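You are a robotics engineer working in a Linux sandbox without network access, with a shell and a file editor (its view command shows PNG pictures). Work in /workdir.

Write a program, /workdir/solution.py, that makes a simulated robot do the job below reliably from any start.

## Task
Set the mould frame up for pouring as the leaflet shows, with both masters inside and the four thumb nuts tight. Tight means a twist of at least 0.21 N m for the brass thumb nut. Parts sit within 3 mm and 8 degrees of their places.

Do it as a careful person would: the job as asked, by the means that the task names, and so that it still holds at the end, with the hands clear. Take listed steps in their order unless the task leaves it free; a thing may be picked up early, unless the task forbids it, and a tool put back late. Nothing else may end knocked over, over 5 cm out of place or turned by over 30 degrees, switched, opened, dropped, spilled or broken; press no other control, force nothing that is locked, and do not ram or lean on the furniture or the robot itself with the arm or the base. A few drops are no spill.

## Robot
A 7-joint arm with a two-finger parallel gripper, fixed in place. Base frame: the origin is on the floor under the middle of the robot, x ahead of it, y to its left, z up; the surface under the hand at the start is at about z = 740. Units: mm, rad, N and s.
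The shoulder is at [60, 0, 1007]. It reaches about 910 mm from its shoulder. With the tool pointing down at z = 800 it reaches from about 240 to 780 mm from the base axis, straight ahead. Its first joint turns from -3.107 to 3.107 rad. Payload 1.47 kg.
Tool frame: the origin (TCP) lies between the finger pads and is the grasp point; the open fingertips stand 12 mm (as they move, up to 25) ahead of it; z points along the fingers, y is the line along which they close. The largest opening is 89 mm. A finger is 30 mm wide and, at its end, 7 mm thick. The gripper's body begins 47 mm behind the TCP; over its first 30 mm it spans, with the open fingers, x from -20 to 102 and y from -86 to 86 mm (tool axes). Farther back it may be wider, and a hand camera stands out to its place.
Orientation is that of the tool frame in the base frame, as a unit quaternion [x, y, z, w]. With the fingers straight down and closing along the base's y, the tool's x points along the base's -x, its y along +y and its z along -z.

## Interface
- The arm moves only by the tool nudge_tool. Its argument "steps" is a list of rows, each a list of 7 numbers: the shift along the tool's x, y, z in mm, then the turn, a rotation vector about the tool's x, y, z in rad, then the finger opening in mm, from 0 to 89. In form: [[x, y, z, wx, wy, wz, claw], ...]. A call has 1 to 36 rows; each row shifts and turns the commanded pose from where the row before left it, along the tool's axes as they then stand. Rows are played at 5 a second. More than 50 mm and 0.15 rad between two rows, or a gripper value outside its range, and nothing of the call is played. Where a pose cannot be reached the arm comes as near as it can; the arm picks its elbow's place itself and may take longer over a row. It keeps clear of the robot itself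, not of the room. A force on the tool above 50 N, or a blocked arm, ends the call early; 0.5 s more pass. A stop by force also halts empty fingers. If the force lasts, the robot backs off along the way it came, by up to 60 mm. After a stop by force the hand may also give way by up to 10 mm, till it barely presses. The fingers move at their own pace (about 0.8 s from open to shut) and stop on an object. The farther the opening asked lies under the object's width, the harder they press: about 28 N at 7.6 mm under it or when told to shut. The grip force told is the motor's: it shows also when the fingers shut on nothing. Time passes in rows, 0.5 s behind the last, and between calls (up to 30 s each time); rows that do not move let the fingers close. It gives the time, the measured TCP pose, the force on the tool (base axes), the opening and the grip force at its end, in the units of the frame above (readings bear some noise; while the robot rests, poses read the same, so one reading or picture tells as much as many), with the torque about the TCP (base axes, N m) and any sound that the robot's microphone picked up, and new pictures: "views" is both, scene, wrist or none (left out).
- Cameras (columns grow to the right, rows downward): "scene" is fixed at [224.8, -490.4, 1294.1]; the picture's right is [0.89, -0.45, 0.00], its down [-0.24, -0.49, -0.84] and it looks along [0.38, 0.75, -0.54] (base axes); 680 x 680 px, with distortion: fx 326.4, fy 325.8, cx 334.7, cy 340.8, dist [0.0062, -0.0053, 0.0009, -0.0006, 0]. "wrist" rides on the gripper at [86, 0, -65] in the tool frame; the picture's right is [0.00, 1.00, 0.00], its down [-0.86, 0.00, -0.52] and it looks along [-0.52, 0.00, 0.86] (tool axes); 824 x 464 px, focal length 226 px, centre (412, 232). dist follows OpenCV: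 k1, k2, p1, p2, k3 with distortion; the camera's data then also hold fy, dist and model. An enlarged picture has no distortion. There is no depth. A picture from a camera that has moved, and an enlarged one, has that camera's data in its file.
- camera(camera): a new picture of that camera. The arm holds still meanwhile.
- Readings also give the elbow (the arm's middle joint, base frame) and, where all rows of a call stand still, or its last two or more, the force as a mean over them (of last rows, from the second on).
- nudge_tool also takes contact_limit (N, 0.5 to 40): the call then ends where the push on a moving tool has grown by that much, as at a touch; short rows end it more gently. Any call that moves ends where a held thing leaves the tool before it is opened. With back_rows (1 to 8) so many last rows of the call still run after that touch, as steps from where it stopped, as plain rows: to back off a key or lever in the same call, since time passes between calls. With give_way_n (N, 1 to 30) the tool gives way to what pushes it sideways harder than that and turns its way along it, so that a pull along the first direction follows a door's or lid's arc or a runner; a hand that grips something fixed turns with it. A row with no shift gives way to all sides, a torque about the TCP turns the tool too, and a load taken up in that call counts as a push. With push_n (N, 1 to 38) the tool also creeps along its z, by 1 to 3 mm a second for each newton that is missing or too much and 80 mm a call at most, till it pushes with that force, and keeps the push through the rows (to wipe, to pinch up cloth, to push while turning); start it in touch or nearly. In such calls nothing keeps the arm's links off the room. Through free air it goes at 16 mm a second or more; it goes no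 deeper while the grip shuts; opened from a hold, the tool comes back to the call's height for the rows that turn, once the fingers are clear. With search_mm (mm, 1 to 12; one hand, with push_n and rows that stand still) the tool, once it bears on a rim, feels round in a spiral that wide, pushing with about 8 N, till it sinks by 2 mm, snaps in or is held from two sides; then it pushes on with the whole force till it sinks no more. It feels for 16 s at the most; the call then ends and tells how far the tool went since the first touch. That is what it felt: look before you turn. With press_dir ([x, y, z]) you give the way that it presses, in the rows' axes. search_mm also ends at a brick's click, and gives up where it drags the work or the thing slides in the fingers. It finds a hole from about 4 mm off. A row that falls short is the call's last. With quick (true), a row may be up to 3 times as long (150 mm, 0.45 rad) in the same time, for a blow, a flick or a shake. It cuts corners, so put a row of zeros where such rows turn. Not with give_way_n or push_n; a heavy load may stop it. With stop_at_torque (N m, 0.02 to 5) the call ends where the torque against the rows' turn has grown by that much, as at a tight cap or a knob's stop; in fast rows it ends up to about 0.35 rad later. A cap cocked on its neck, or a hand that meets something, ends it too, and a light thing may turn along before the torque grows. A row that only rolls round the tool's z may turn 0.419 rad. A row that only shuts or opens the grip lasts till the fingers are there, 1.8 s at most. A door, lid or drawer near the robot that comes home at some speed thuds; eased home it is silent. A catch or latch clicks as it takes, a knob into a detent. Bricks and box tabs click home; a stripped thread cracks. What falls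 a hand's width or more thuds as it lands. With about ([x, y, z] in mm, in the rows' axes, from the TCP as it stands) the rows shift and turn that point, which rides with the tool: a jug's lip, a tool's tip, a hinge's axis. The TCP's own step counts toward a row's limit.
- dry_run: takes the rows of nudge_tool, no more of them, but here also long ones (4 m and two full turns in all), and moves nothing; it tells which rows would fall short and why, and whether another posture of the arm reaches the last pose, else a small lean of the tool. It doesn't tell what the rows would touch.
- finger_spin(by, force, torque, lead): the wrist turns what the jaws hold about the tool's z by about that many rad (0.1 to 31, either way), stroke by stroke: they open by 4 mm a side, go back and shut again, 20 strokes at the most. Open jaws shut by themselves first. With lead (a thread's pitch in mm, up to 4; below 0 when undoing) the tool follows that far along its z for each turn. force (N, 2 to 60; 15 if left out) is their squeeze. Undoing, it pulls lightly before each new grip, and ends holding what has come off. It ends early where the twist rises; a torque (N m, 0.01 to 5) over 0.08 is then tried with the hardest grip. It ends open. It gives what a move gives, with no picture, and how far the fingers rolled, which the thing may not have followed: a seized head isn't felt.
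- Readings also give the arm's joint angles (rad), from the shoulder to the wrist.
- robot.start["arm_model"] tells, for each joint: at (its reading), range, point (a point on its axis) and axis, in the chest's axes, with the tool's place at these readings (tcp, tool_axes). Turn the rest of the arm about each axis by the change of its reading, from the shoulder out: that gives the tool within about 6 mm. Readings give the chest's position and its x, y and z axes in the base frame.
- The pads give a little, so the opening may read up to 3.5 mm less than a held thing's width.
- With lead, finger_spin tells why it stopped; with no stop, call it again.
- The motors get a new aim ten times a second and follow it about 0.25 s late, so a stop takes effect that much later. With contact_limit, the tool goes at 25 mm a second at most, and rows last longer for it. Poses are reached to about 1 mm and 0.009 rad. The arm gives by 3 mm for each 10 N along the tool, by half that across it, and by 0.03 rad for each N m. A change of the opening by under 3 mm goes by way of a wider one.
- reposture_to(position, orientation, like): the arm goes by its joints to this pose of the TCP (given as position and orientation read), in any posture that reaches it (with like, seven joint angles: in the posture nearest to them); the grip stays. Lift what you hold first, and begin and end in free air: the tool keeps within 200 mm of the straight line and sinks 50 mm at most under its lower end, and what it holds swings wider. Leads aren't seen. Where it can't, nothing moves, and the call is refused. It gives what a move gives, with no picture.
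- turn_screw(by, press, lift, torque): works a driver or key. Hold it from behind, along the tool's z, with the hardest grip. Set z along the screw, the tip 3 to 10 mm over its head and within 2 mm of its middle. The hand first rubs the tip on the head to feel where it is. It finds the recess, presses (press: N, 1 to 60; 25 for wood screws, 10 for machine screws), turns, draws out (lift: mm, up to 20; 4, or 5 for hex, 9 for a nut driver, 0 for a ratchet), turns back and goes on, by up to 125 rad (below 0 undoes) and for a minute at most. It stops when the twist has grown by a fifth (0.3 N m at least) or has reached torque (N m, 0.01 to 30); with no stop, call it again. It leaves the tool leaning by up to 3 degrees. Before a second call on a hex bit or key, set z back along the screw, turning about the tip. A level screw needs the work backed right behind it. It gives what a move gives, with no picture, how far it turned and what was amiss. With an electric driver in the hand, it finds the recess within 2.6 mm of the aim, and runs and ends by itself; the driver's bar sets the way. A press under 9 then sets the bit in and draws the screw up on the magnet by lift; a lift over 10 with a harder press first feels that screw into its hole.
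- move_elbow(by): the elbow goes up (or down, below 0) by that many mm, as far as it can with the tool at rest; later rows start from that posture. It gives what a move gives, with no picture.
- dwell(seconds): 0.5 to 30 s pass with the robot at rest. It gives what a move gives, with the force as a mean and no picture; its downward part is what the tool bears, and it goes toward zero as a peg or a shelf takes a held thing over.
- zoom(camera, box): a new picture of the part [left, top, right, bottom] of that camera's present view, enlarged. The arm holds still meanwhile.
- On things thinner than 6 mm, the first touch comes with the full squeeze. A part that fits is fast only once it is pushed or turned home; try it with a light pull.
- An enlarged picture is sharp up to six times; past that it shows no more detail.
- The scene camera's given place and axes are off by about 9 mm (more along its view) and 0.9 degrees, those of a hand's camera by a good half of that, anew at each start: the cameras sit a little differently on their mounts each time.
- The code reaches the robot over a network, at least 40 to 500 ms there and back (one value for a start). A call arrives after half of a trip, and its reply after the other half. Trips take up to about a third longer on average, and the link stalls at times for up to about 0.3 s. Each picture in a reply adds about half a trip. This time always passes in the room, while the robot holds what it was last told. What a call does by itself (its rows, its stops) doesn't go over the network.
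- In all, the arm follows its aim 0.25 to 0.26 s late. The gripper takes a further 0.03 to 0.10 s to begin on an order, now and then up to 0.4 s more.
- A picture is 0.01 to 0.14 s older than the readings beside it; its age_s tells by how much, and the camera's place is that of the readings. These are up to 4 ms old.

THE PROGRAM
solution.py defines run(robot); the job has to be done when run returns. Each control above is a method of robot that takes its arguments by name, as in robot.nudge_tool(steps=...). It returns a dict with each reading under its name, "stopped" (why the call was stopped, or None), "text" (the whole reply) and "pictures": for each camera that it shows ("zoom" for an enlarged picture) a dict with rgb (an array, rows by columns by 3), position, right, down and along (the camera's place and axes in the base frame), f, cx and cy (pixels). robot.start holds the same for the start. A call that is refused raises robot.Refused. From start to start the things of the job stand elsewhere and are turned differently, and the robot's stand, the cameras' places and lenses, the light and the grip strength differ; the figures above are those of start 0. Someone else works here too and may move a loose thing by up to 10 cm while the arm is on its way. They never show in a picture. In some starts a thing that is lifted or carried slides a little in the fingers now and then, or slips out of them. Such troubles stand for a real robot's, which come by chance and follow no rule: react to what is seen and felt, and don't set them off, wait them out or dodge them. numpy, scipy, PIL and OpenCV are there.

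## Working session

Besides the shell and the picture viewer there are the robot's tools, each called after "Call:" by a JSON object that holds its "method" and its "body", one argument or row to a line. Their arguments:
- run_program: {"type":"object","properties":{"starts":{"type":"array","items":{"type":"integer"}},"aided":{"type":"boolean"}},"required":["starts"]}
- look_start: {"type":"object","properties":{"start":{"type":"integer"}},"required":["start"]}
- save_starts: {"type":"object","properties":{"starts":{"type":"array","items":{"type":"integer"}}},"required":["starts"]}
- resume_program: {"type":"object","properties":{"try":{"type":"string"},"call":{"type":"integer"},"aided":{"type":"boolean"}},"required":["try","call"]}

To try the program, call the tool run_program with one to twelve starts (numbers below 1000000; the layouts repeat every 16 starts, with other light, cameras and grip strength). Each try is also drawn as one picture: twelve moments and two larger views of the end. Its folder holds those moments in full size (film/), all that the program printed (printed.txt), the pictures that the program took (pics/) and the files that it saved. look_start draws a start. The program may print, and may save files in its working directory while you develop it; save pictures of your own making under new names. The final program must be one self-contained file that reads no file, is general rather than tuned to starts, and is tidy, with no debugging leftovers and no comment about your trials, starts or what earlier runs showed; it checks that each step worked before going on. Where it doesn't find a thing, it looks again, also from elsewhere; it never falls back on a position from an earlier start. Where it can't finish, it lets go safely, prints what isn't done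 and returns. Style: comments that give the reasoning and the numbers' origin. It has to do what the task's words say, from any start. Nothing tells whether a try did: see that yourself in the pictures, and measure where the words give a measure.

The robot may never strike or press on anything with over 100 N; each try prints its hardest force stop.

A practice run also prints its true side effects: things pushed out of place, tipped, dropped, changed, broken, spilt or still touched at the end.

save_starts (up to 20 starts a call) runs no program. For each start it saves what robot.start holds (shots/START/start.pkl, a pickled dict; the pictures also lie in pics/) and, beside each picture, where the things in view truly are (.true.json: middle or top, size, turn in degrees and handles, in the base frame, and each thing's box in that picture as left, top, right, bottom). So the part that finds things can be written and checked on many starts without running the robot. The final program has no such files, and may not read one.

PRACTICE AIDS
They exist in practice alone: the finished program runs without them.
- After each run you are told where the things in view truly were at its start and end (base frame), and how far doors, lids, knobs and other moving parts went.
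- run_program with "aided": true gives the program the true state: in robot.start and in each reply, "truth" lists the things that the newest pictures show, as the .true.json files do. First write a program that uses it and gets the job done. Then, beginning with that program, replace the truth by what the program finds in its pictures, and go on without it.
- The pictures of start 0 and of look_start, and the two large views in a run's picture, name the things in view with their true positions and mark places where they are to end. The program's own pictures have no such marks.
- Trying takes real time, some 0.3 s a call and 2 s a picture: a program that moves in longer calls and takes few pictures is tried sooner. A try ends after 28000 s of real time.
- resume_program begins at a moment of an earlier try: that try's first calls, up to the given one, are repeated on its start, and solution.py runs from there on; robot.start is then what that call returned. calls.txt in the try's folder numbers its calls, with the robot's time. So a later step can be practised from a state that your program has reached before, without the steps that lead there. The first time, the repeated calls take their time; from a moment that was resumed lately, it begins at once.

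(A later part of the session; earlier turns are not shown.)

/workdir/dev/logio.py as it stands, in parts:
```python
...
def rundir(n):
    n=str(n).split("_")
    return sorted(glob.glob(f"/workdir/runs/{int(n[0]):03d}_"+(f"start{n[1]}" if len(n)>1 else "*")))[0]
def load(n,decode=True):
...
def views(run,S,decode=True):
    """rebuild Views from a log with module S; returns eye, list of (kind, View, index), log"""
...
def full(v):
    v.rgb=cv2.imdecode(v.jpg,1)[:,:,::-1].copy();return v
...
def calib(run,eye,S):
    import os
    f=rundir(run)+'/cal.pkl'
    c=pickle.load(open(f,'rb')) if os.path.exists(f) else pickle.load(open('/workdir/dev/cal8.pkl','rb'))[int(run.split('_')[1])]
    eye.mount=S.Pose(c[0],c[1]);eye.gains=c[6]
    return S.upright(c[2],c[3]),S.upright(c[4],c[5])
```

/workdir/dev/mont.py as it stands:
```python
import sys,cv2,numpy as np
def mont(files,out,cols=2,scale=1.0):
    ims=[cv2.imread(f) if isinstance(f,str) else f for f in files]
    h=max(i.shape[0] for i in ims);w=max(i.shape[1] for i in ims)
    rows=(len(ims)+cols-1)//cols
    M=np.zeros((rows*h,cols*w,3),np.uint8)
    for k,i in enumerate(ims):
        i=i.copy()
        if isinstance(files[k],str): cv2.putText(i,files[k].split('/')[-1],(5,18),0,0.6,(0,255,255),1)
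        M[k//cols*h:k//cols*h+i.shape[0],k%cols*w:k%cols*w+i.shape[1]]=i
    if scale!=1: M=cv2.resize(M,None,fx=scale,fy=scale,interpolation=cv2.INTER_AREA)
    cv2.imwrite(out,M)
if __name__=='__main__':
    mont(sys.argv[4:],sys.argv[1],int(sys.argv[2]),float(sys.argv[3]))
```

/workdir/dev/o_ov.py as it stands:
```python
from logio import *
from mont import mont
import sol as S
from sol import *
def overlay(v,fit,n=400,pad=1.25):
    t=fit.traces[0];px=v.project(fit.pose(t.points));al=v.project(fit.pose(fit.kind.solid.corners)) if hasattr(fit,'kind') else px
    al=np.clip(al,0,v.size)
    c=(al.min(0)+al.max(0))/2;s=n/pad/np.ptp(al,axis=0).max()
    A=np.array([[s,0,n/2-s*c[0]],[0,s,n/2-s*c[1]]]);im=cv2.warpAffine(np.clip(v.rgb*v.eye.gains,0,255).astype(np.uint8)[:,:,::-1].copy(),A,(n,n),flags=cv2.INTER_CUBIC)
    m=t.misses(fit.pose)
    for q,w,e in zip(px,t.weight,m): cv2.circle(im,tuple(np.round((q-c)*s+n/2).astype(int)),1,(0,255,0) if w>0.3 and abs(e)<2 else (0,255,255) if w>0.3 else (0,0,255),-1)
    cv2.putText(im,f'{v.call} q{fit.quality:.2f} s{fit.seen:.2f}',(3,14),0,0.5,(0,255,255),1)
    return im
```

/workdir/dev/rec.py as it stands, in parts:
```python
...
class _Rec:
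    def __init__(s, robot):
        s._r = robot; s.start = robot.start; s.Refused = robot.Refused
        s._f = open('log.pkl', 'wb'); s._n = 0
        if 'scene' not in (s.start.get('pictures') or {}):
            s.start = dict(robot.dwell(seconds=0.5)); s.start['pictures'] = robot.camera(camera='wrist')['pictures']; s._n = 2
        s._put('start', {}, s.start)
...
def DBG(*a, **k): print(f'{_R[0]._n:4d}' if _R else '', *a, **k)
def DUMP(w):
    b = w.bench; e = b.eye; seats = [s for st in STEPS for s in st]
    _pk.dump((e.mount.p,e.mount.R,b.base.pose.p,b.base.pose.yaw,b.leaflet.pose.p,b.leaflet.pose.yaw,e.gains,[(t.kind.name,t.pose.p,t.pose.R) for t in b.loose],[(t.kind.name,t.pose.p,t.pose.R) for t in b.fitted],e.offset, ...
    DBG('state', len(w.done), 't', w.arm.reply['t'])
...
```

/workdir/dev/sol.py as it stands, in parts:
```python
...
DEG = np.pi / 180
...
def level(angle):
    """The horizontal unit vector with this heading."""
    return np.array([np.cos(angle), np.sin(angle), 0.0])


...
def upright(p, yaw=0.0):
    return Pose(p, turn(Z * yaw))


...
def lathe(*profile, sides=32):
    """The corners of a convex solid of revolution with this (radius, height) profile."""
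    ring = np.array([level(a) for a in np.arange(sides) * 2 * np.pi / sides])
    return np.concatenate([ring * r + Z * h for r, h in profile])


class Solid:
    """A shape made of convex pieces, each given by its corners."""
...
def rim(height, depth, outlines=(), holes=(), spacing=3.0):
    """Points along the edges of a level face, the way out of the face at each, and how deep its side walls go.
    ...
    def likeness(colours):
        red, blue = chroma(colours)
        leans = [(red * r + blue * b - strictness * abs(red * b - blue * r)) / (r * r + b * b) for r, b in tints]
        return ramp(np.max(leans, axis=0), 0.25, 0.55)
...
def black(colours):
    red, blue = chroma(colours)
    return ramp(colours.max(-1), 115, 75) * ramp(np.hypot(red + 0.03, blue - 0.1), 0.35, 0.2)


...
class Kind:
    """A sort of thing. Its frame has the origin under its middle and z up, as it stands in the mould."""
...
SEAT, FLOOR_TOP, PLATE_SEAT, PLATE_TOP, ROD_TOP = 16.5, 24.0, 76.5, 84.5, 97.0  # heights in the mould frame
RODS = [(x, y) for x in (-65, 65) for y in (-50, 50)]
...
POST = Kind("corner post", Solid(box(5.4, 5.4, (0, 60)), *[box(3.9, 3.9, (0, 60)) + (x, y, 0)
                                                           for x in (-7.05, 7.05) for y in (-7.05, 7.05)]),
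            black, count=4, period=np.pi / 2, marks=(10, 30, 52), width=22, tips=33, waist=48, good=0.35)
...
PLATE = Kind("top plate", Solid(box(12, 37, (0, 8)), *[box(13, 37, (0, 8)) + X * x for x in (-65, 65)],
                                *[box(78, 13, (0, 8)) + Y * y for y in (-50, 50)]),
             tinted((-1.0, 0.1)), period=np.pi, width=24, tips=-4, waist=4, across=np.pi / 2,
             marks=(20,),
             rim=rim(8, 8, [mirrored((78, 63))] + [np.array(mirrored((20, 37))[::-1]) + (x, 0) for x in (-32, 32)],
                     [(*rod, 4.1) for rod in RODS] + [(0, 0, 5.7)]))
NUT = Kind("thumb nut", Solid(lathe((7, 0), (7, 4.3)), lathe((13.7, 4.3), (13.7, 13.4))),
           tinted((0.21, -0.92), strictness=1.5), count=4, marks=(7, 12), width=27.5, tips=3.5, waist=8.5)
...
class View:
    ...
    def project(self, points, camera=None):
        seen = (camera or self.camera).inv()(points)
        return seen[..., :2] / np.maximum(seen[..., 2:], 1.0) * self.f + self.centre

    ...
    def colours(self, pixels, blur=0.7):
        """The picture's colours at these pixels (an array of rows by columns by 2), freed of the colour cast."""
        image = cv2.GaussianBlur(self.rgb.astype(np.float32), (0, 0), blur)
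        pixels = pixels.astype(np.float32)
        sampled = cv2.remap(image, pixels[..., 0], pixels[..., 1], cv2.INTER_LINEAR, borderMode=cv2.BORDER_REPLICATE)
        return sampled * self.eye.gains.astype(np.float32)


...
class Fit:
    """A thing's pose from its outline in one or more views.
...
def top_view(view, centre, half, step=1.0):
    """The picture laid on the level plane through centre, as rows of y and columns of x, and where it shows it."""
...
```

```bash
cd /workdir; cut -c1-220 runs/016_start0/out.txt | grep -v '^ *[0-9]* state' | head -170; for s in 1 2; do echo == $s; grep -v '^ *[0-9]* state' runs/016_start$s/out.txt | grep -B22 -A1 TROUBLE | cut -c1-260; done
```

```text
  59 rack 0.68 [-46.  -4.   0.] 132.0
  62 rack 0.71 [0. 2. 0.] 132.0
  62 survey lacks [] 23
  65 blue key [219. 301. 740.] seen [0.  0.3 0. ] 0.99 1.0 tilt 0 gap 25.0
  71    width 13.8 [-0.1  0.2 -0.1] [ 0.3 -1.  -0.1]
  76    hold [-0.95  0.14 -0.36] [-0.  2. -0.] 0.99 1.0 
  78    base [ 0.22 -0.12  0.  ] -1 0.9 1.0
  97    touch 12 [ 0.1 -0.3  7.6] [-1.3 -1.   6.7] [-0.3 -0.2  4. ]
  98    down [-0.4 -0.3  0.6] [-4. -2.  2.] False
 103    base [-0.12  0.49  0.  ] 0 0.96 0.95
 103    sits [ 0.04 -0.3  -0.01] 0.98 0.87
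 106 blue key [384. 116. 740.] seen [0.3 0.3 0. ] 0.97 1.0 tilt 0 gap 22.4
 110    width 13.4 [ 0.1 -0.4 -0.3] [-0.1 -0.4 -0.2]
 115    hold [-0.95  0.09 -0.36] [-0.  2. -0.] 1.0 1.0 
 117    base [ 0.01 -0.54  0.  ] 1 0.96 0.74
 126    touch 2 [-0.1  0.7  7.8] [0.1 0.1 7.4] [ 0.4 -0.5  5.8]
 127    down [ 0.4 -0.8  0.2] [ 2. -1.  0.] False
 132    base [0.03 0.21 0.  ] -1 0.87 0.88
 132    sits [-0.26  0.53 -0.11] 0.98 0.91
 135 blue key [675. 112. 740.] seen [-0.5  0.2  0. ] 0.98 1.0 tilt 0 gap 16.1
 141    width 13.7 [-0.5 -0.1  0.1] [-1.   0.3 -0.1]
 146    hold [-0.72 -0.01 -0.23] [ 0.  1. -0.] 0.9 0.96 
 148    base [-0.28  0.15  0.  ] 1 0.94 0.88
 155    touch 2 [0.2 0.7 8.1] [0.5 0.5 8.1] [-0.4 -0.9  4.9]
 156    down [-0.2 -0.6  0.9] [ 1. -2.  0.] False
 161    base [0.25 0.17 0.  ] -2 0.98 0.84
 161    sits [ 0.01 -0.01  0.09] 0.93 0.84
 164 blue key [791.  86. 740.] seen [-1.8 -0.5  0. ] 0.99 1.0 tilt 12 gap 25.0
 168    width 13.5 [0.2 0.  0.1] [-0.2  0.1  0. ]
 173    hold [-0.52  0.17 -0.33] [-0.  3. -0.] 1.0 0.99 
 176    set down [542.7 -64.1 740.2] True
 181 blue key [543. -64. 740.] seen [0.7 0.1 0. ] 0.98 1.0 tilt 0 gap 25.0
 187    width 13.6 [-0.1  0.   0.3] [ 0.3 -0.1  0.2]
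 192    hold [-0.42  0.09 -0.19] [-0.  2.  0.] 1.0 1.0 
 194    base [-0.53 -0.28  0.  ] 3 0.97 0.7
 202    touch 1 [ 0.5 -0.3  7.7] [-0.5  0.1  5.7]
 203    down [-0.7  0.5  0.8] [ 0.  0. -0.] False
 208    base [0.59 0.12 0.  ] -3 0.97 0.77
 208    sits [ 0.45  0.36 -0.66] 0.96 0.88
 211 acorn master [317. 188. 740.] seen [0.6 0.2 0. ] 0.85 1.0 tilt 0 gap 23.7
 217    width 24.4 [ 0.2 -0.   0.2] [ 0.2  0.  -0.3]
 222    hold [-0.39  0.01 -0.26] [0. 2. 0.] 0.81 0.89 
 224    base [-0.67 -0.18  0.  ] 3 0.99 0.74
 232    touch 3 [0.3 0.2 7.5] [-0.9 -0.7  6.2] [ 0.1 -0.2  3.4]
 233    down [-0.   0.1  0.1] [-1. -1.  0.] False
 238    base [0.33 0.2  0.  ] -1 0.99 0.73
 238    sits [ 0.34  0.3  -1.54] 0.97 1.0
 241 toadstool master [261. 209. 740.] seen [ 0.5 -0.1  0. ] 0.63 1.0 tilt 0 gap 24.4
 247    width 31.8 [-0.   0.1  0.2] [ 0.5 -0.4  0.2]
 252    hold [-0.93  0.17 -0.26] [-0. -1.  0.] 0.45 0.46 
 254    base [ 0.29 -0.3   0.  ] 2 0.89 0.59
 261    touch 1 [0.4 0.  6.8] [0.3 0.1 4.7]
 262    down [-0.6 -0.3 -0.1] [ 2. -1.  2.] False
 267    base [-0.07  0.17  0.  ] -1 0.91 0.68
 267    sits [-0.81  0.31 -0.8 ] 0.76 1.0
 270 corner post [363. 160. 740.] seen [ 0.8 -0.3  0. ] 0.62 1.0 tilt 0 gap 18.8
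 274    width 22.0 [ 0.3 -0.  -0.1] [-0.1  0.3  0.2]
 279    hold [-0.5   0.   -0.06] [ 1. -1. -0.] 0.78 0.8 
 281    base [0.37 0.01 0.  ] -1 0.92 0.58
 287    touch 1 [ 0.2  0.2 78.7] [-0.3 -0.1 78.3]
 288    down [-0.2 -0.5  0. ] [-4. -2.  1.] False
 293    base [-0.29  0.06  0.  ] -1 0.99 0.68
 293    sits [-0.14  0.19 -1.14] 0.59 0.67
 296 corner post [299. 251. 740.] seen [-0.2  0.3  0. ] 0.62 1.0 tilt 0 gap 15.3
 302    width 22.1 [ 0.2 -0.2  0.1] [-0.6 -0.5  0.7]
 307    hold [-0.99 -0.02 -0.18] [ 1. -1. -0.] 0.9 0.92 
 309    base [ 0.39 -0.17  0.  ] 0 0.93 0.61
 315    touch 0 [-0.9  0.8 76.4]
 316    down [-0.7  0.5  0.5] [-0.  0.  0.] False
 321    base [-0.2   0.01  0.  ] -1 1.0 0.68
 321    sits [-0.18  0.37 -1.2 ] 0.63 0.63
 324 corner post [180. 354. 740.] seen [-0.2  0.1  0. ] 0.6 1.0 tilt 0 gap 25.0
 330    width 22.0 [-0.1 -0.  -0.1] [ 0.5 -0.1 -0.8]
 335    hold [-0.52  0.11 -0.22] [-0.  1. -0.] 0.97 0.96 
 337    base [-0.7   0.36  0.  ] 4 0.89 0.55
 344    touch 0 [-0.2  0.1 78.4]
 345    down [-0.2 -0.2 78.2] [-0. -1.  2.] True
 346    down [-1.1 -1.1  0.1] [ 2. -2.  0.] False
 351    base [0.51 0.01 0.  ] -3 0.98 0.67
 351    sits [-0.62 -0.64 -1.05] 0.86 0.64
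 354 corner post [234. 507. 740.] seen [0.5 0.3 0. ] 0.32 1.0 tilt 0 gap 19.0
 354 TROUBLE a corner post is not where it was | None 36.4
 375 rack 0.58 [-44.  -6.   0.] 132.0
 378 rack 0.63 [0. 0. 0.] 132.0
 378 survey lacks [] 14
 381 corner post [234. 507. 740.] seen [0.4 0.2 0. ] 0.43 1.0 tilt 0 gap 19.5
 386    width 21.8 [ 0.1 -0.2  0.1] [-0.2  0.1  0.4]
 391    hold [-0.71  0.23 -0.01] [-1. -2.  0.] 0.96 0.96 
 393    base [-0.17 -0.22  0.  ] 2 0.91 0.36
 401    touch 1 [ 1.2 -0.4 78.6] [ 0.5 -0.  76. ]
 402    down [ 0.3 -0.1  0.5] [-2. -1. -1.] False
 407    base [ 0.44 -0.11  0.  ] 0 0.99 0.68
 407    sits [ 0.92 -0.47 -0.59] 0.9 0.73
 410 short wall [517. 116. 748.] seen [-1.9  0.7  0. ] 0.84 0.95 tilt 0 gap 11.2
 415    width 4.5 [-0.1  0.2  0.1] [ 0.1 -0.1  0.1]
 420    hold [ 0.2   0.02 -0.19] [2. 0. 1.] 0.91 0.94 
 422    base [-0.17 -0.07  0.  ] -1 0.99 0.48
 430    touch 1 [ 0.7 -0.1 58.8] [-0.1  0.4 56.3]
 431    down [-0.3  0.4  0.6] [ 0. -0. -0.] False
 436    base [-0.12  0.19  0.  ] 1 0.99 0.69
 436    sits [0.37 0.32 1.42] 1.0 0.49
 439 short wall [544. 140. 748.] seen [-1.3  0.5  0. ] 0.83 0.95 tilt 0 gap 11.2
 445    width 4.7 [-0.1 -0.  -0.1] [ 0.  -0.9  0.1]
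 450    hold [ 0.16 -0.07 -0.14] [ 2.  1. -0.] 0.88 0.89 
 452    base [-0.45  0.09  0.  ] 0 0.97 0.35
 459    touch 0 [-0.1  0.2 56.2]
 460    down [0.2 0.2 0.2] [-1.  0.  0.] False
 465    base [ 0.55 -0.17  0.  ] 1 0.98 0.53
 465    sits [-0.01  0.58  0.53] 0.9 0.48
 468 long wall [572. 165. 748.] seen [-0.4 -0.1  0. ] 0.81 1.0 tilt 0 gap 11.2
 471    width 4.9 [ 0.3 -0.1  0. ] [-0.   0.1 -0.1]
 476    hold [-0.37 -0.09 -0.07] [1. 2. 1.] 0.81 0.81 
 478    base [0.19 0.09 0.  ] -1 0.97 0.34
 482    touch 0 [-0.1  0.4 56.2]
 483    down [0.2 0.3 0. ] [ 0.  0. -0.] False
 488    base [-0.17  0.09  0.  ] 1 0.97 0.69
 488    sits [0.56 0.09 0.49] 0.64 0.5
 491 long wall [599. 189. 748.] seen [-0.4  0.2  0. ] 0.82 0.7 tilt 0 gap 24.6
 497    width 4.7 [-0.1 -0.1  0. ] [ 0.3 -0.4 -0. ]
 502    hold [ 0.43 -0.16 -0.08] [2. 3. 2.] 0.76 0.86 
 504    base [ 0.05 -0.22  0.  ] 0 0.97 0.36
 511    touch 0 [-0.7  0.3 55.4]
 512    down [-0.6  0.8  1.3] [-0.  0. -0.] False
 517    base [0.06 0.24 0.  ] -2 0.99 0.68
 517    sits [-0.03  0.23 -0.88] 1.0 0.49
 520 top plate [299. 408. 754.] seen [0.5 0.5 0. ] 0.89 1.0 tilt 0 gap 6.6
 523    width 24.1 [ 0. -0.  0.] [ 0.3 -0.   0.3]
 528    hold [-0.49  0.08 -0.37] [-1. -1.  2.] 0.74 0.74 
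 530    base [ 0.11 -0.14  0.  ] 1 0.33 0.02
 536    touch 0 [ 0.3  0.3 16. ]
 537    down [0.1 0.1 0.2] [-0. -1.  0.] False
 542    base [0.35 0.34 0.  ] 0 0.98 0.95
 542    sits [ 0.09  0.05 -1.3 ] 0.96 0.93
 546 thumb nut [450.  98. 740.] seen [-0.2 -0.   0. ] 0.6 1.0 tilt 0 gap 21.7
 551    width 27.7 [ 0.3  0.2 -0.1] [ 0.4  0.2 -0.1]
 556    hold [-1.23  0.11 -0.18] [-0.  2.  0.] 0.85 0.87 
 558    base [ 0.46 -0.53  0.  ] 0 0.48 0.53
 558 TROUBLE the mould frame is not where it was | None 27.7
Traceback (most recent call last):
  File "solution.py", line 1470, in run
    try: _R.append(_Rec(robot)); _run(_R[0])
                                 ~~~~^^^^^^^
  File "solution.py", line 1440, in run
    Fitter(robot).work()
    ~~~~~~~~~~~~~~~~~~^^
  File "solution.py", line 1436, in work
    self.fill(seat)
    ~~~~~~~~~^^^^^^
  File "solution.py", line 1417, in fill
    self.place(seat)
    ~~~~~~~~~~^^^^^^
  File "solution.py", line 1332, in place
    self.check_base()
    ~~~~~~~~~~~~~~~^^
  File "solution.py", line 1285, in check_base
    raise Trouble("the mould frame is not where it was")
<run_path>.Trouble: the mould frame is not where it was
== 1
  82    touch 2 [0.6 1.2 8.2] [0.3 0.4 8.1] [-0.8 -0.3  6. ]
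  83    down [-0.9 -0.5  1. ] [-1.  2.  0.] False
  88    base [0.02 0.36 0.  ] -1 0.95 0.95
  88    sits [-0.2  -0.21  0.9 ] 0.98 0.86
  91 blue key [539.  -0. 740.] seen [-0.1  0.6  0. ] 0.99 1.0 tilt 0 gap 25.0
  97    width 13.5 [0.1 0.1 0. ] [1.1 0.  0.5]
 102    hold [-0.46 -0.17 -0.1 ] [-0.  1. -0.] 0.97 0.97 
 104    base [-0.26 -0.56  0.  ] 2 0.99 0.54
 108    touch 1 [ 0.1 -0.1  7.2] [-0.1 -0.2  3.6]
 109    down [-0.  -0.1  1.4] [-0. -0.  1.] False
 114    base [0.13 0.39 0.  ] -2 0.94 0.88
 114    sits [-0.22  0.49  0.2 ] 0.98 0.9
 117 blue key [533.  95. 740.] seen [-0.3  0.3  0. ] 0.99 1.0 tilt 0 gap 25.0
 123    width 13.8 [-0.1  0.   0.1] [-0.2 -0.5 -0.2]
 128    hold [-1.12 -0.19 -0.22] [0. 1. 0.] 0.99 1.0 
 130    base [-0.17  0.    0.  ] 1 1.0 0.85
 136    touch 2 [ 0.8 -0.5  8.2] [-0.8 -0.1  6.8] [-0.3 -0.5  3.3]
 137    down [-0.1 -0.6  1. ] [-2. -2.  1.] False
 142    base [-0.1  -0.08  0.  ] 1 0.96 0.84
 142    sits [ 0.02 -0.35  1.51] 0.88 0.85
 145 blue key [713. 155. 740.] seen [-0.8 -0.1  0. ] 1.0 1.0 tilt 0 gap 24.0
 151    width 5.2 [ 0.  -0.1  0. ] [-0.1 -1.   0. ]
 151 TROUBLE the fingers did not close on a blue key | None 5.2
 173 rack 0.64 [-34. -20.   0.] 130.0
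 176 rack 0.69 [0. 0. 0.] 130.0
 176 survey lacks [] 20
 179 blue key [668. 218. 740.] seen [-0.4  0.1  0. ] 0.99 1.0 tilt 0 gap 25.0
 185    width 13.3 [0.2 0.  0.2] [-0.1  0.7  1. ]
 190    hold [-0.94 -0.21 -0.18] [ 0.  1. -0.] 1.0 1.0 
 192    base [-0.13  0.04  0.  ] 1 0.98 0.64
 197    touch 0 [-0.4  0.7  4.6]
 198    down [-0.5  0.3  0.3] [ 1. -0.  1.] False
 203    base [0.46 0.15 0.  ] -1 0.97 0.76
 203    sits [ 0.45 -0.09 -0.1 ] 0.97 0.91
 206 acorn master [405.  98. 740.] seen [-0.9  1.2  0. ] 0.92 1.0 tilt 0 gap 25.0
 212    width 24.6 [ 0.  -0.1  0.1] [-0.4  1.2 -0.6]
 217    hold [-0.62 -0.1  -0.1 ] [-0. -1. -0.] 0.84 0.82 
 219    base [-0.4  -0.27  0.  ] 1 1.0 0.75
 224    touch 2 [-0.4  0.5 10.7] [-0.4  0.2  7.7] [-0.5  0.4  4.8]
 225    down [-0.5  0.7  3.9] [-1. -0.  0.] True
 226    down [-0.4  0.6  3.8] [-3. -3.  7.] False
 227    down [-0.3  1.   3.9] [-0. -0.  0.] True
 228    down [-0.2  0.9  4. ] [-1. -1.  0.] True
 229    down [-0.2  1.   3.9] [-2. -1.  7.] False
 229 TROUBLE a acorn master sticks on its way down | None 23.9
Traceback (most recent call last):
== 2
 312    down [-0.5  0.2  1.7] [ 1. -4.  2.] False
 313    down [-0.5  0.2  0.3] [-0. -4. -1.] False
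 318    base [0.22 0.56 0.  ] -1 0.96 0.66
 318    sits [-0.21  1.28 -1.53] 0.95 0.69
 321 corner post [300. 266. 740.] seen [0.6 0.7 0. ] 0.75 1.0 tilt 0 gap 25.0
 326    width 21.8 [ 0.  -0.   0.2] [-0.5 -0.2  0.5]
 331    hold [-0.44 -0.08  0.12] [-1. -4.  0.] 1.0 1.0 
 333    base [0.13 0.2  0.  ] 1 0.9 0.57
 343    touch 3 [ 0.   0.2 79.4] [-0.1 -0.  78.5] [-0.5  0.2 75.4]
 344    down [-0.4  0.4  1.1] [-4. -0.  1.] False
 349    base [-0.19 -0.06  0.  ] -1 0.98 0.66
 349    sits [-0.03 -0.4  -1.55] 0.58 0.67
 352 corner post [526. 238. 740.] seen [-0.8  0.8  0. ] 0.63 1.0 tilt 0 gap 14.8
 358    width 22.2 [0.  0.  0.1] [ 0.3 -0.3 -1.2]
 363    hold [-0.61 -0.26  0.2 ] [ 2. -6. -1.] 0.97 0.96 
 365    base [0.02 0.15 0.  ] 2 0.99 0.35
 372    touch 0 [-0.5 -0.6 75.3]
 373    down [-0.5 -0.7  1.2] [-0.  3. -0.] False
 378    base [ 0.19 -0.63  0.  ] -2 0.97 0.65
 378    sits [ 0.19 -1.06 -1.44] 0.91 0.62
 381 short wall [ 402. -284.  748.] seen [-0.7 -0.4  0. ] 0.77 0.6 tilt 0 gap 11.2
 385    width 5.0 [ 0.  -0.3 -0. ] [ 0.1 -0.1  0.1]
 387 TROUBLE the arm was stopped on its way up: stopped in row 3: the held thing left the tool; the commanded pose is now the measured one | stopped in row 3: the held thing left the tool; the commanded pose is now the measured one 0.0
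 410 rack 0.59 [-40.  21.   0.] 96.0
 413 rack 0.67 [0. 0. 0.] 96.0
 413 survey lacks ['funnel'] 12
 432 rack 0.57 [-40.  22.   0.] 96.0
 435 rack 0.66 [0. 2. 0.] 96.0
 435 survey lacks [] 13
 438 short wall [ 402. -284.  748.] seen [-5.6 -1.6  0. ] 0.74 0.6 tilt 0 gap 11.2
 442    width 4.7 [-0.1 -0.3  0.3] [ 0.1 -0.2  0.2]
 447    hold [-0.29 -0.02  0.05] [ 1. -2. -1.] 0.75 0.88 
 449    base [-0.44 -0.1   0.  ] 0 0.99 0.45
 456    touch 0 [-0.8  1.4 56.3]
 457    down [-0.4 -0.7 10.9] [-0.  0.  1.] True
 458    down [ 0.4 -0.3 11. ] [-0. -1.  2.] True
 459    down [ 0.3  0.1 11. ] [0. 0. 0.] True
 460    down [-0.3  0.6 10.8] [-0. -0.  1.] True
 461    down [-0.4  0.9 11. ] [-1. -1.  0.] True
 461 TROUBLE a short wall sticks on its way down | stopped in row 5: the force on the tool changed by as much as was asked; the commanded pose now lies on the row's line, as far along as the tool got 4.7
Traceback (most recent call last):
```

```bash
cd /workdir/dev; cat > o_log.py <<'EOF'
import sys; from logio import *
L=load(sys.argv[1],False)
for i in range(int(sys.argv[2]),min(len(L),int(sys.argv[3])+1)):
    n,kw,r=L[i]
    if 'position' in r: print(i,n[:6],len(kw.get('steps',[])),{k:v for k,v in kw.items() if k not in('steps','press_dir','seconds')},r['t'],r['position'],r.get('mean force',r['force']),r['torque'],r['grip_width'],r['grasp_force'],(r['stopped'] or '')[:60],[l for l in r['text'].split('\n') if 'sound' in l or 'hear' in l] or '')
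    else: print(i,n)
EOF
python3 o_log.py 16_2 383 390; python3 o_log.py 16_2 441 461;  python3 o_log.py 16_1 211 229; head -60 ../runs/016_start2/out.txt | grep -v state | grep -E 'hold|touch|down|TROU' | cut -c1-120
```

```text
383 nudge_ 6 {'contact_limit': 4} 527.2 [401.6, -284.8, 809.5] [0.8, 0.3, -0.3] [0.0, -0.03, 0.02] 19.5 0.0  
384 nudge_ 1 {} 528.1 [401.7, -284.1, 809.7] [0.4, 0.2, -0.9] [0.03, 0.0, 0.01] 19.5 0.1  
385 nudge_ 1 {} 529.5 [401.6, -284.1, 809.7] [0.04, -0.31, -0.01] [0.0, -0.04, -0.01] 5.0 25.9  
386 nudge_ 3 {} 530.8 [401.6, -284.0, 829.8] [-0.2, -1.0, 0.6] [0.0, 0.02, -0.04] 4.4 3.0  
387 nudge_ 4 {} 532.0 [403.0, -285.8, 849.3] [0.2, -0.8, 0.9] [0.03, 0.01, 0.01] 0.0 20.9 stopped in row 3: the held thing left the tool; the commande 
388 nudge_ 2 {} 533.1 [401.4, -286.0, 882.4] [-0.3, -0.4, 0.7] [0.01, 0.03, 0.0] 0.0 20.1  
389 nudge_ 1 {} 534.0 [403.1, -284.8, 885.2] [0.3, -0.4, 0.1] [0.0, 0.01, -0.03] 0.0 20.3  
390 nudge_ 1 {} 535.8 [403.2, -284.9, 885.4] [0.16, 0.1, -0.01] [-0.02, 0.01, 0.01] 88.6 0.1  
441 nudge_ 1 {} 617.7 [397.0, -285.4, 810.0] [0.5, -0.4, 1.2] [0.01, 0.0, 0.01] 18.8 0.1  
442 nudge_ 1 {} 619.0 [396.7, -285.4, 809.8] [-0.14, -0.31, 0.3] [0.03, 0.01, -0.01] 4.7 26.5  
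443 nudge_ 3 {} 620.4 [397.2, -286.0, 829.3] [-0.8, 0.1, 0.4] [-0.01, -0.01, -0.01] 4.7 26.0  
444 nudge_ 4 {} 622.0 [398.9, -284.1, 926.3] [-0.6, 0.1, 0.4] [0.0, 0.0, 0.03] 4.7 26.4  
445 nudge_ 11 {} 624.9 [447.0, -5.2, 918.4] [0.0, 0.1, -0.7] [-0.02, -0.01, -0.01] 4.7 26.7  
446 dwell 0 {} 626.2 [446.9, -5.6, 918.2] [0.17, -0.32, -0.25] [0.01, 0.0, 0.01] 4.7 26.2  
447 zoom
448 dwell 0 {} 627.9 [446.9, -5.6, 918.2] [0.06, 0.22, -0.4] [0.01, 0.02, 0.02] 4.7 26.9  
449 zoom
450 nudge_ 2 {} 629.4 [450.6, -3.6, 888.8] [0.2, -0.5, -0.5] [0.02, -0.01, 0.0] 4.7 26.4  
451 nudge_ 3 {'contact_limit': 4} 630.7 [450.1, -4.3, 883.0] [0.2, 0.5, -1.7] [0.02, 0.0, 0.04] 4.7 26.4  
452 nudge_ 1 {} 631.7 [450.6, -5.0, 880.7] [-0.6, 0.0, -0.8] [0.06, -0.01, -0.01] 4.7 26.6  
453 nudge_ 1 {} 632.6 [450.2, -5.1, 881.7] [0.5, -0.6, -0.1] [0.02, -0.03, 0.0] 4.7 26.0  
454 nudge_ 1 {} 633.5 [449.8, -3.8, 881.6] [0.5, 0.2, -0.1] [0.03, -0.01, -0.03] 4.7 25.8  
455 nudge_ 1 {} 634.5 [449.8, -3.8, 881.6] [-0.7, -0.2, -0.4] [0.03, -0.03, 0.03] 4.7 26.4  
456 nudge_ 6 {'contact_limit': 3} 636.4 [449.0, -2.9, 874.9] [1.8, -1.0, 0.4] [-0.08, -0.07, 0.03] 4.7 26.4  
457 nudge_ 14 {'contact_limit': 8} 639.9 [449.8, -5.1, 829.5] [-0.3, 0.1, 1.3] [0.06, 0.06, 0.01] 4.7 26.5 stopped in row 14: the force on the tool changed by as much  
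458 nudge_ 7 {'contact_limit': 8} 641.6 [450.4, -4.6, 829.6] [-0.2, -1.0, 2.0] [-0.01, 0.07, 0.02] 4.7 26.4 stopped in row 5: the force on the tool changed by as much a 
459 nudge_ 7 {'contact_limit': 8} 643.2 [450.3, -4.2, 829.6] [0.5, 0.3, 0.1] [-0.02, 0.05, 0.0] 4.7 25.8 stopped in row 4: the force on the tool changed by as much a 
460 nudge_ 7 {'contact_limit': 8} 644.8 [450.0, -3.8, 829.4] [-0.2, -0.2, 0.8] [0.03, 0.02, -0.02] 4.7 26.5 stopped in row 4: the force on the tool changed by as much a 
461 nudge_ 7 {'contact_limit': 8} 646.5 [449.8, -3.9, 829.6] [-0.6, -1.0, 0.5] [0.01, 0.04, 0.03] 4.7 26.8 stopped in row 5: the force on the tool changed by as much a 
211 nudge_ 1 {} 299.5 [403.3, 100.0, 787.6] [0.4, 0.4, 0.0] [0.02, -0.01, 0.0] 39.6 0.1  
212 nudge_ 1 {} 301.2 [403.3, 100.0, 787.8] [0.04, -0.08, 0.08] [-0.01, 0.01, -0.01] 24.6 20.0  
213 nudge_ 3 {} 302.6 [403.3, 99.9, 808.9] [-0.1, 1.0, 0.6] [-0.01, -0.04, -0.05] 24.6 19.8  
214 nudge_ 4 {} 304.2 [402.2, 98.4, 906.8] [-0.3, 0.5, -0.8] [0.01, -0.01, 0.02] 24.6 19.2  
215 nudge_ 5 {} 306.0 [397.3, 321.0, 910.6] [0.3, -0.3, -0.3] [-0.04, 0.01, 0.02] 24.6 19.5  
216 dwell 0 {} 307.2 [397.5, 320.5, 911.1] [-0.24, -0.08, -0.13] [0.01, 0.0, -0.01] 24.6 18.8  
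217 zoom
218 dwell 0 {} 308.8 [397.5, 320.5, 911.0] [-0.07, -0.12, -0.11] [0.05, -0.01, 0.06] 24.6 19.0  
219 zoom
220 nudge_ 5 {} 311.0 [394.5, 318.5, 822.9] [0.2, 0.8, -0.8] [-0.04, -0.02, -0.02] 23.9 17.8  
221 nudge_ 3 {'contact_limit': 4} 312.3 [395.5, 319.7, 815.6] [0.6, 0.3, 0.3] [-0.02, 0.01, 0.0] 23.9 18.8  
222 nudge_ 6 {'contact_limit': 3} 313.5 [395.3, 320.0, 815.3] [0.1, 0.4, 0.4] [-0.02, 0.0, 0.04] 23.9 18.5 stopped in row 3: the force on the tool changed by as much a 
223 nudge_ 3 {'push_n': 2.5} 314.8 [395.3, 319.7, 812.3] [0.3, 0.0, -0.2] [-0.02, 0.01, -0.02] 23.9 18.5  
224 nudge_ 3 {'push_n': 2.5} 316.2 [395.3, 320.0, 809.3] [-1.8, -0.4, -0.4] [-0.02, 0.03, 0.02] 23.9 18.0  
225 nudge_ 3 {'contact_limit': 8} 317.8 [395.3, 320.1, 808.5] [-1.0, -0.5, 0.4] [0.0, 0.0, 0.03] 23.9 18.1 stopped in row 3: the force on the tool changed by as much a 
226 nudge_ 3 {'contact_limit': 8} 319.1 [395.3, 320.2, 808.4] [-3.1, -2.8, 6.6] [-0.12, 0.1, -0.01] 23.9 18.1  
227 nudge_ 3 {'contact_limit': 8} 320.7 [395.5, 320.4, 808.5] [-0.1, -0.2, 0.5] [-0.01, 0.0, 0.0] 23.9 18.2 stopped in row 3: the force on the tool changed by as much a 
228 nudge_ 3 {'contact_limit': 8} 322.4 [395.5, 320.4, 808.6] [-0.7, -0.9, 0.1] [0.03, 0.01, -0.01] 23.9 18.9 stopped in row 3: the force on the tool changed by as much a 
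229 nudge_ 3 {'contact_limit': 8} 323.8 [395.5, 320.5, 808.5] [-1.7, -1.4, 7.3] [-0.07, 0.03, 0.04] 23.9 18.3  
 100    hold [-0.03  0.15  0.08] [-1. -1. -0.] 0.83 0.9 
 109    touch 0 [0.5 0.2 3.3]
 110    down [0.2 0.4 1.2] [-2. -0. -0.] True
 130    hold [-1.03 -0.08  2.63] [-0. 28.  0.] 0.63 0.97 SLID
 139    touch 1 [-0.5  0.   6.5] [-0.6 -0.1  3.1]
 140    down [-0.6 -0.3  1.4] [-3. -2.  1.] False
 157    hold [-1.03 -0.11 -0.16] [ 0.  0. -0.] 0.96 1.0 
 166    touch 0 [-0.3 -1.   2.6]
 167    down [-0.4 -1.2  0.6] [-1. -1. -0.] False
 186    hold [-1.2  -0.08 -0.21] [-0.  1.  0.] 0.93 1.0 
 197    touch 2 [ 0.8 -0.6  7.9] [0.3 0.9 6.6] [ 0.2 -0.4  3.4]
 198    down [ 0.3 -0.1  1.3] [-0. -0. -1.] False
 215    hold [-0.4  -0.25 -0.05] [ 1. -1.  0.] 0.9 0.89 
 224    touch 3 [-0.   0.1  7.6] [-0.2 -0.1  6.2] [-0.  -0.2  2.8]
 225    down [-0.   0.5  0.3] [-2. -0.  1.] False
 244    hold [-0.58 -0.14 -0.07] [ 0. -1.  0.] 0.68 0.67 
 253    touch 0 [ 0.3 -0.1  3.7]
 254    down [ 0.1 -0.1  0.2] [-0.  3. -0.] False
```

```bash
cd /workdir/dev; cat > o_pic.py <<'EOF'
import sys; from logio import *; from mont import mont
ims=[]
for a in sys.argv[3:]:
    run,idx=a.split(':'); L=load(run,False)
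    for i in map(int,idx.split(',')):
        while not L[i][2].get('pictures'): i-=1
        p=list(L[i][2]['pictures'].values())[-1]; im=cv2.imdecode(p['jpg'],1); im=cv2.resize(im,(824,464),interpolation=cv2.INTER_AREA); cv2.putText(im,f'{run}:{i}',(5,22),0,0.8,(0,255,255),2); ims.append(im)
mont(ims,'/tmp/m.png',int(sys.argv[1]),float(sys.argv[2]))
EOF
python3 o_pic.py 2 0.7 16_2:447 16_0:420,354,558,551,556
```

```text
(no output)
```

View /tmp/m.png

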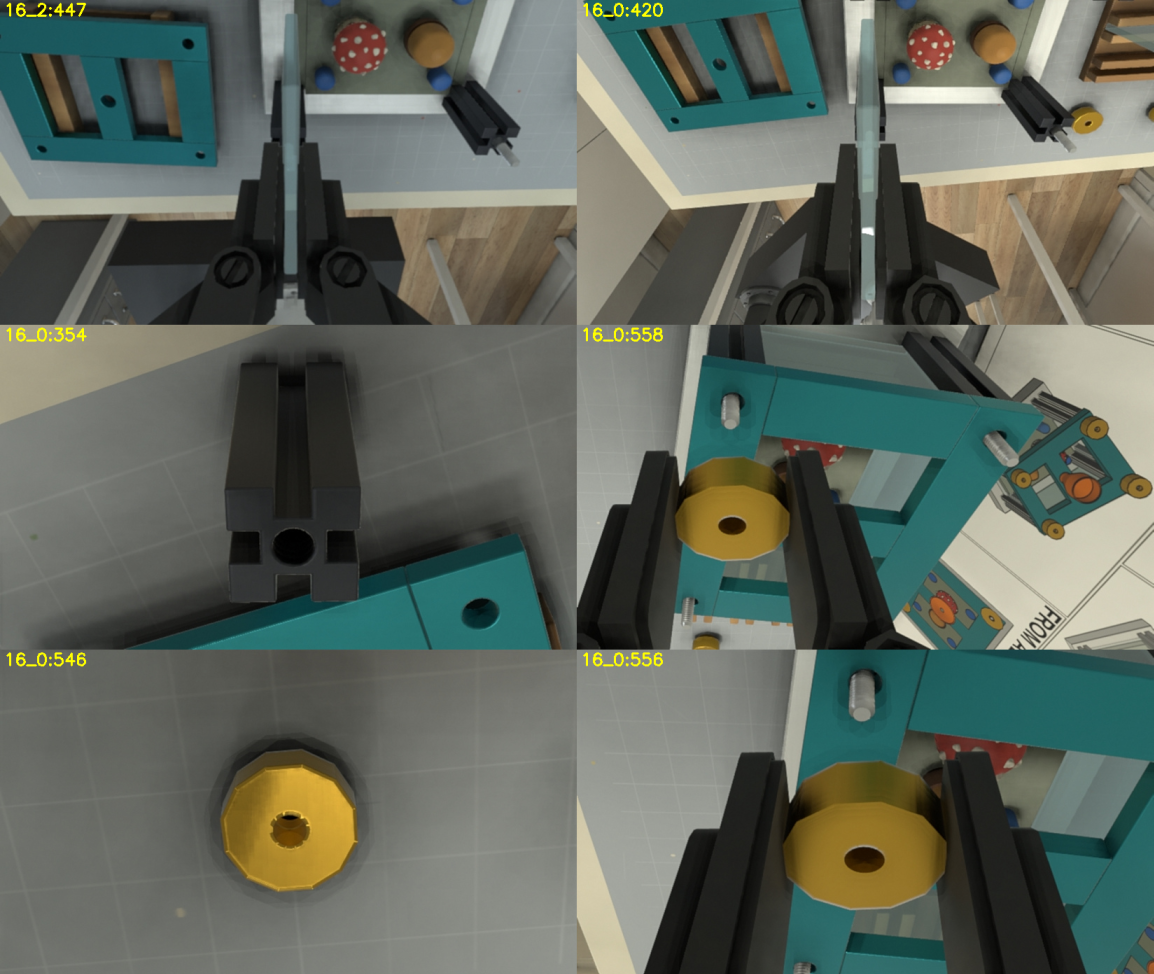

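```bash
cd /workdir
cd dev; cat > /tmp/a.py <<'EOF'
from o_ov import *
import time
eye,V,L=views('16_0',S,False); base,leaf=calib('16_0',eye,S)
D={v.call:v for v in V}
v=full(D[546])
im,_=top_view(v,np.array([449.8,98,740+13.4]),18,0.05)
g=np.clip(im,0,255).astype(np.uint8)[:,:,::-1].copy()
for r in (3.5,14): cv2.circle(g,(360,360),int(r*20),(255,0,0),1)
v=full(D[558])
st=pickle.load(open(sorted(glob.glob(rundir('16_0')+'/state*.pkl'))[-1],'rb')); base=upright(st[2],st[3])
ROD=Kind('rod',Solid(lathe((3,0),(3,12),(2.5,12.5),sides=16)),lambda c:1-PLATE.likeness(c))
ims=[cv2.resize(g,(400,400))]
for c in (542,556,558):
  v=full(D[c])
  for rod in RODS:
    gs=base@upright((*rod,PLATE_TOP))
    f=Fit(ROD,[v],gs,(1,1,0,0,0,0)); print(c,rod,f.pose.p-gs.p,f.quality,f.seen)
    if f.seen>0.5: ims.append(overlay(v,f,pad=1.8))
mont(ims[:9],'/tmp/m.png',3,0.8)
EOF
cp /tmp/a.py o_tmp.py; OMP_NUM_THREADS=1 python3 o_tmp.py
```

```text
542 (-65, -50) [-0.14 -0.42  0.  ] 1.0 1.0
542 (-65, 50) [-0.08 -0.89  0.  ] 0.9361702127659575 1.0
542 (65, -50) [-0.81  0.14  0.  ] 0.8857142857142857 1.0
542 (65, 50) [-0.8  -0.66  0.  ] 0.7551020408163265 1.0
556 (-65, -50) [-0.84  0.29  0.  ] 1.0 1.0
556 (-65, 50) [0. 0. 0.] 0.0 0.0
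556 (65, -50) [-1.14  0.21  0.  ] 0.9545454545454546 0.2716049382716049
556 (65, 50) [0. 0. 0.] 0.0 0.0
558 (-65, -50) [-0.63  0.17  0.  ] 0.9848484848484849 1.0
558 (-65, 50) [-0.62 -0.37  0.  ] 0.8961038961038961 1.0
558 (65, -50) [-1.15  0.22  0.  ] 0.49122807017543857 1.0
558 (65, 50) [0. 0. 0.] 0.0 0.0
```

View /tmp/m.png

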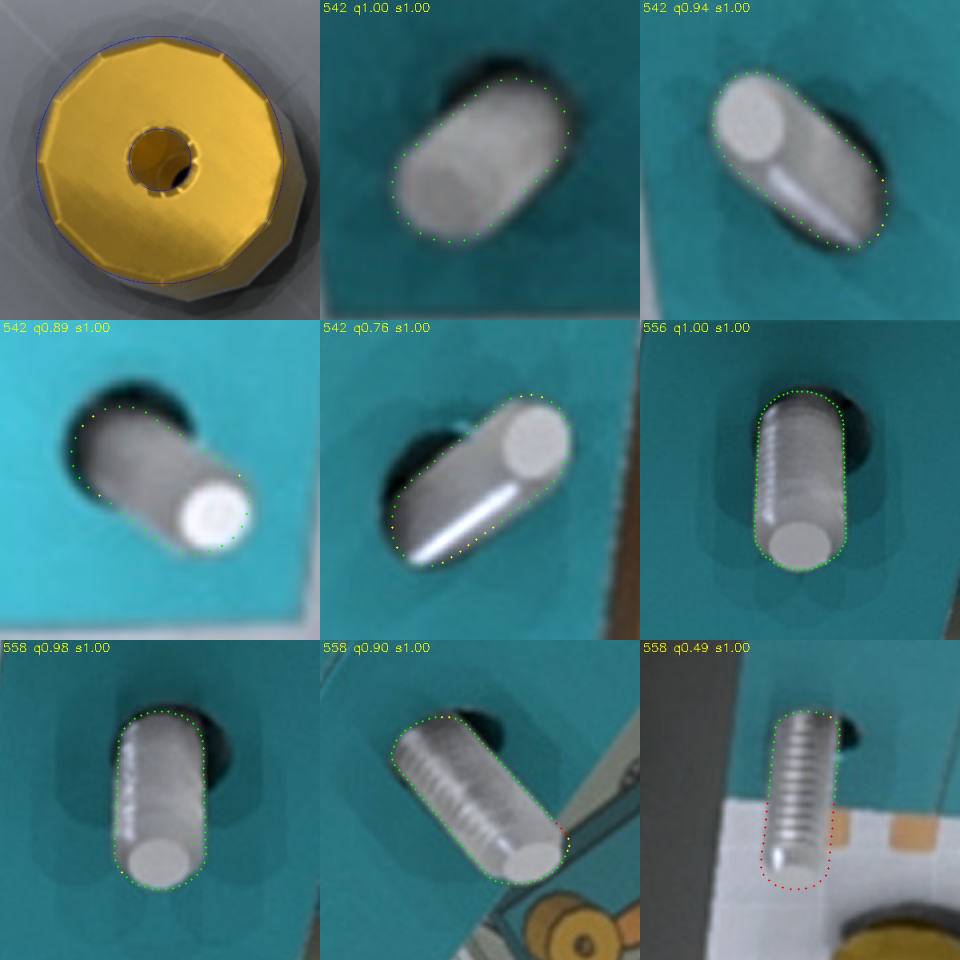

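```bash
cd /workdir/dev; cat > o_tmp.py <<'EOF'
from o_ov import *
import copy
eye,V,L=views('16_0',S,False); base,leaf=calib('16_0',eye,S)
D={v.call:v for v in V}
st=pickle.load(open(sorted(glob.glob(rundir('16_0')+'/state*.pkl'))[-1],'rb')); base=upright(st[2],st[3])
P2=copy.copy(PLATE); P2.rim=None; P2.samples=300
ims=[]
for c,g in ((520,upright((300,409,754),-45*DEG)),(542,base@upright((0,0,76.5))),(558,base@upright((0,0,76.5)))):
    v=full(D[c])
    for K in (PLATE,P2):
        f=Fit(K,[v],g,(2,2,0,0,0,0.02)); print(c,f.pose.p-g.p,(f.pose.yaw-g.yaw)*1e3,f.quality,f.seen); ims.append(overlay(v,f,pad=1.05))
N2=copy.copy(NUT); N2.rim=rim(13.4,9,[[13.7*level(a)[:2] for a in np.arange(24)*15*DEG]],[(0,0,3.5)])
for c,g in ((546,upright((450,98,740))),(556,upright((356,297,862.3)))):
    v=full(D[c])
    for K in (NUT,N2):
        f=Fit(K,[v],g,(2,2,0,0,0,0)); print(c,f.pose.p-g.p,f.quality,f.seen); ims.append(overlay(v,f))
v=full(D[354]); g=upright((234,508,740),26*DEG); f=Fit(POST,[v],g,(2,2,0,0,0,.04)); ims.append(overlay(v,f)); print(f.quality, eye.gains)
t=f.traces[0]; c=v.colours(v.project(f.pose(t.points))[:,None]+t.normals[:,None]*np.array([-3,3])[:,None]); print(np.c_[c.reshape(-1,6),black(c)][::8].round(1))
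mont(ims,'/tmp/m.png',4,0.75)
EOF
OMP_NUM_THREADS=1 python3 o_tmp.py
```

```text
520 [-0.19 -0.26  0.  ] 1.9362580242884286 0.8876404494382022 1.0
520 [-0.09 -0.16  0.  ] 2.326594342388577 0.7316561844863732 1.0
542 [0.11 0.1  0.  ] -1.3575405758905479 0.9376558603491272 1.0
542 [0.11 0.12 0.  ] -1.699766218737686 0.8218623481781376 1.0
558 [0.18 0.03 0.  ] -4.92653734980808 0.7022058823529411 0.655421686746988
558 [ 0.27 -0.07  0.  ] -3.8386116105123547 0.7040816326530612 0.6837209302325581
546 [-0.06  0.14  0.  ] 0.6216216216216216 1.0
546 [-0.32 -0.04  0.  ] 0.7419354838709677 1.0
556 [ 1.2  -0.49  0.  ] 0.648936170212766 0.831858407079646
556 [ 0.96 -0.49  0.  ] 0.8947368421052632 0.9047619047619048
0.31756756756756754 [1.07 1.08 1.2 ]
[[ 52.7  54.6  59.4  37.4  38.5  39.    1.    1. ]
 [ 16.8  17.   18.9   6.3   6.3   7.    1.    1. ]
 [ 56.4  57.6  63.6  13.4  22.7  25.9   1.    0. ]
 [ 58.5  61.4  67.   52.8  53.6  58.1   1.    1. ]
 [ 24.7  24.1  23.2  88.6  90.8  95.    1.    0.5]
 [ 58.3  60.3  68.7 100.6 104.1 110.1   1.    0.1]
 [ 49.9  47.7  46.3  97.1 100.3 105.4   1.    0.2]
 [ 51.7  51.2  50.9  77.   78.7  83.5   1.    0.8]
 [ 44.3  45.9  45.   67.3  69.6  74.1   1.    1. ]
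 [ 27.5  27.9  28.6  32.9  33.8  34.9   1.    1. ]
 [ 47.4  48.8  52.4  20.5  20.8  20.7   1.    1. ]
 [ 52.1  54.3  59.3  39.  111.6 123.    1.    0. ]
 [ 53.3  55.1  63.6  50.8  53.7  56.2   1.    1. ]
 [ 43.8  44.8  49.5  86.8  90.   94.1   1.    0.5]
 [ 47.5  50.1  55.   57.7  59.5  60.5   1.    1. ]
 [ 23.9  24.3  26.5  27.1  27.4  28.1   1.    1. ]
 [ 37.5  37.9  39.7  35.2  36.   37.4   1.    1. ]
 [ 46.   45.5  44.9  56.   57.4  58.9   1.    1. ]
 [ 46.9  46.4  45.6  91.3  93.5  97.2   1.    0.4]]
```

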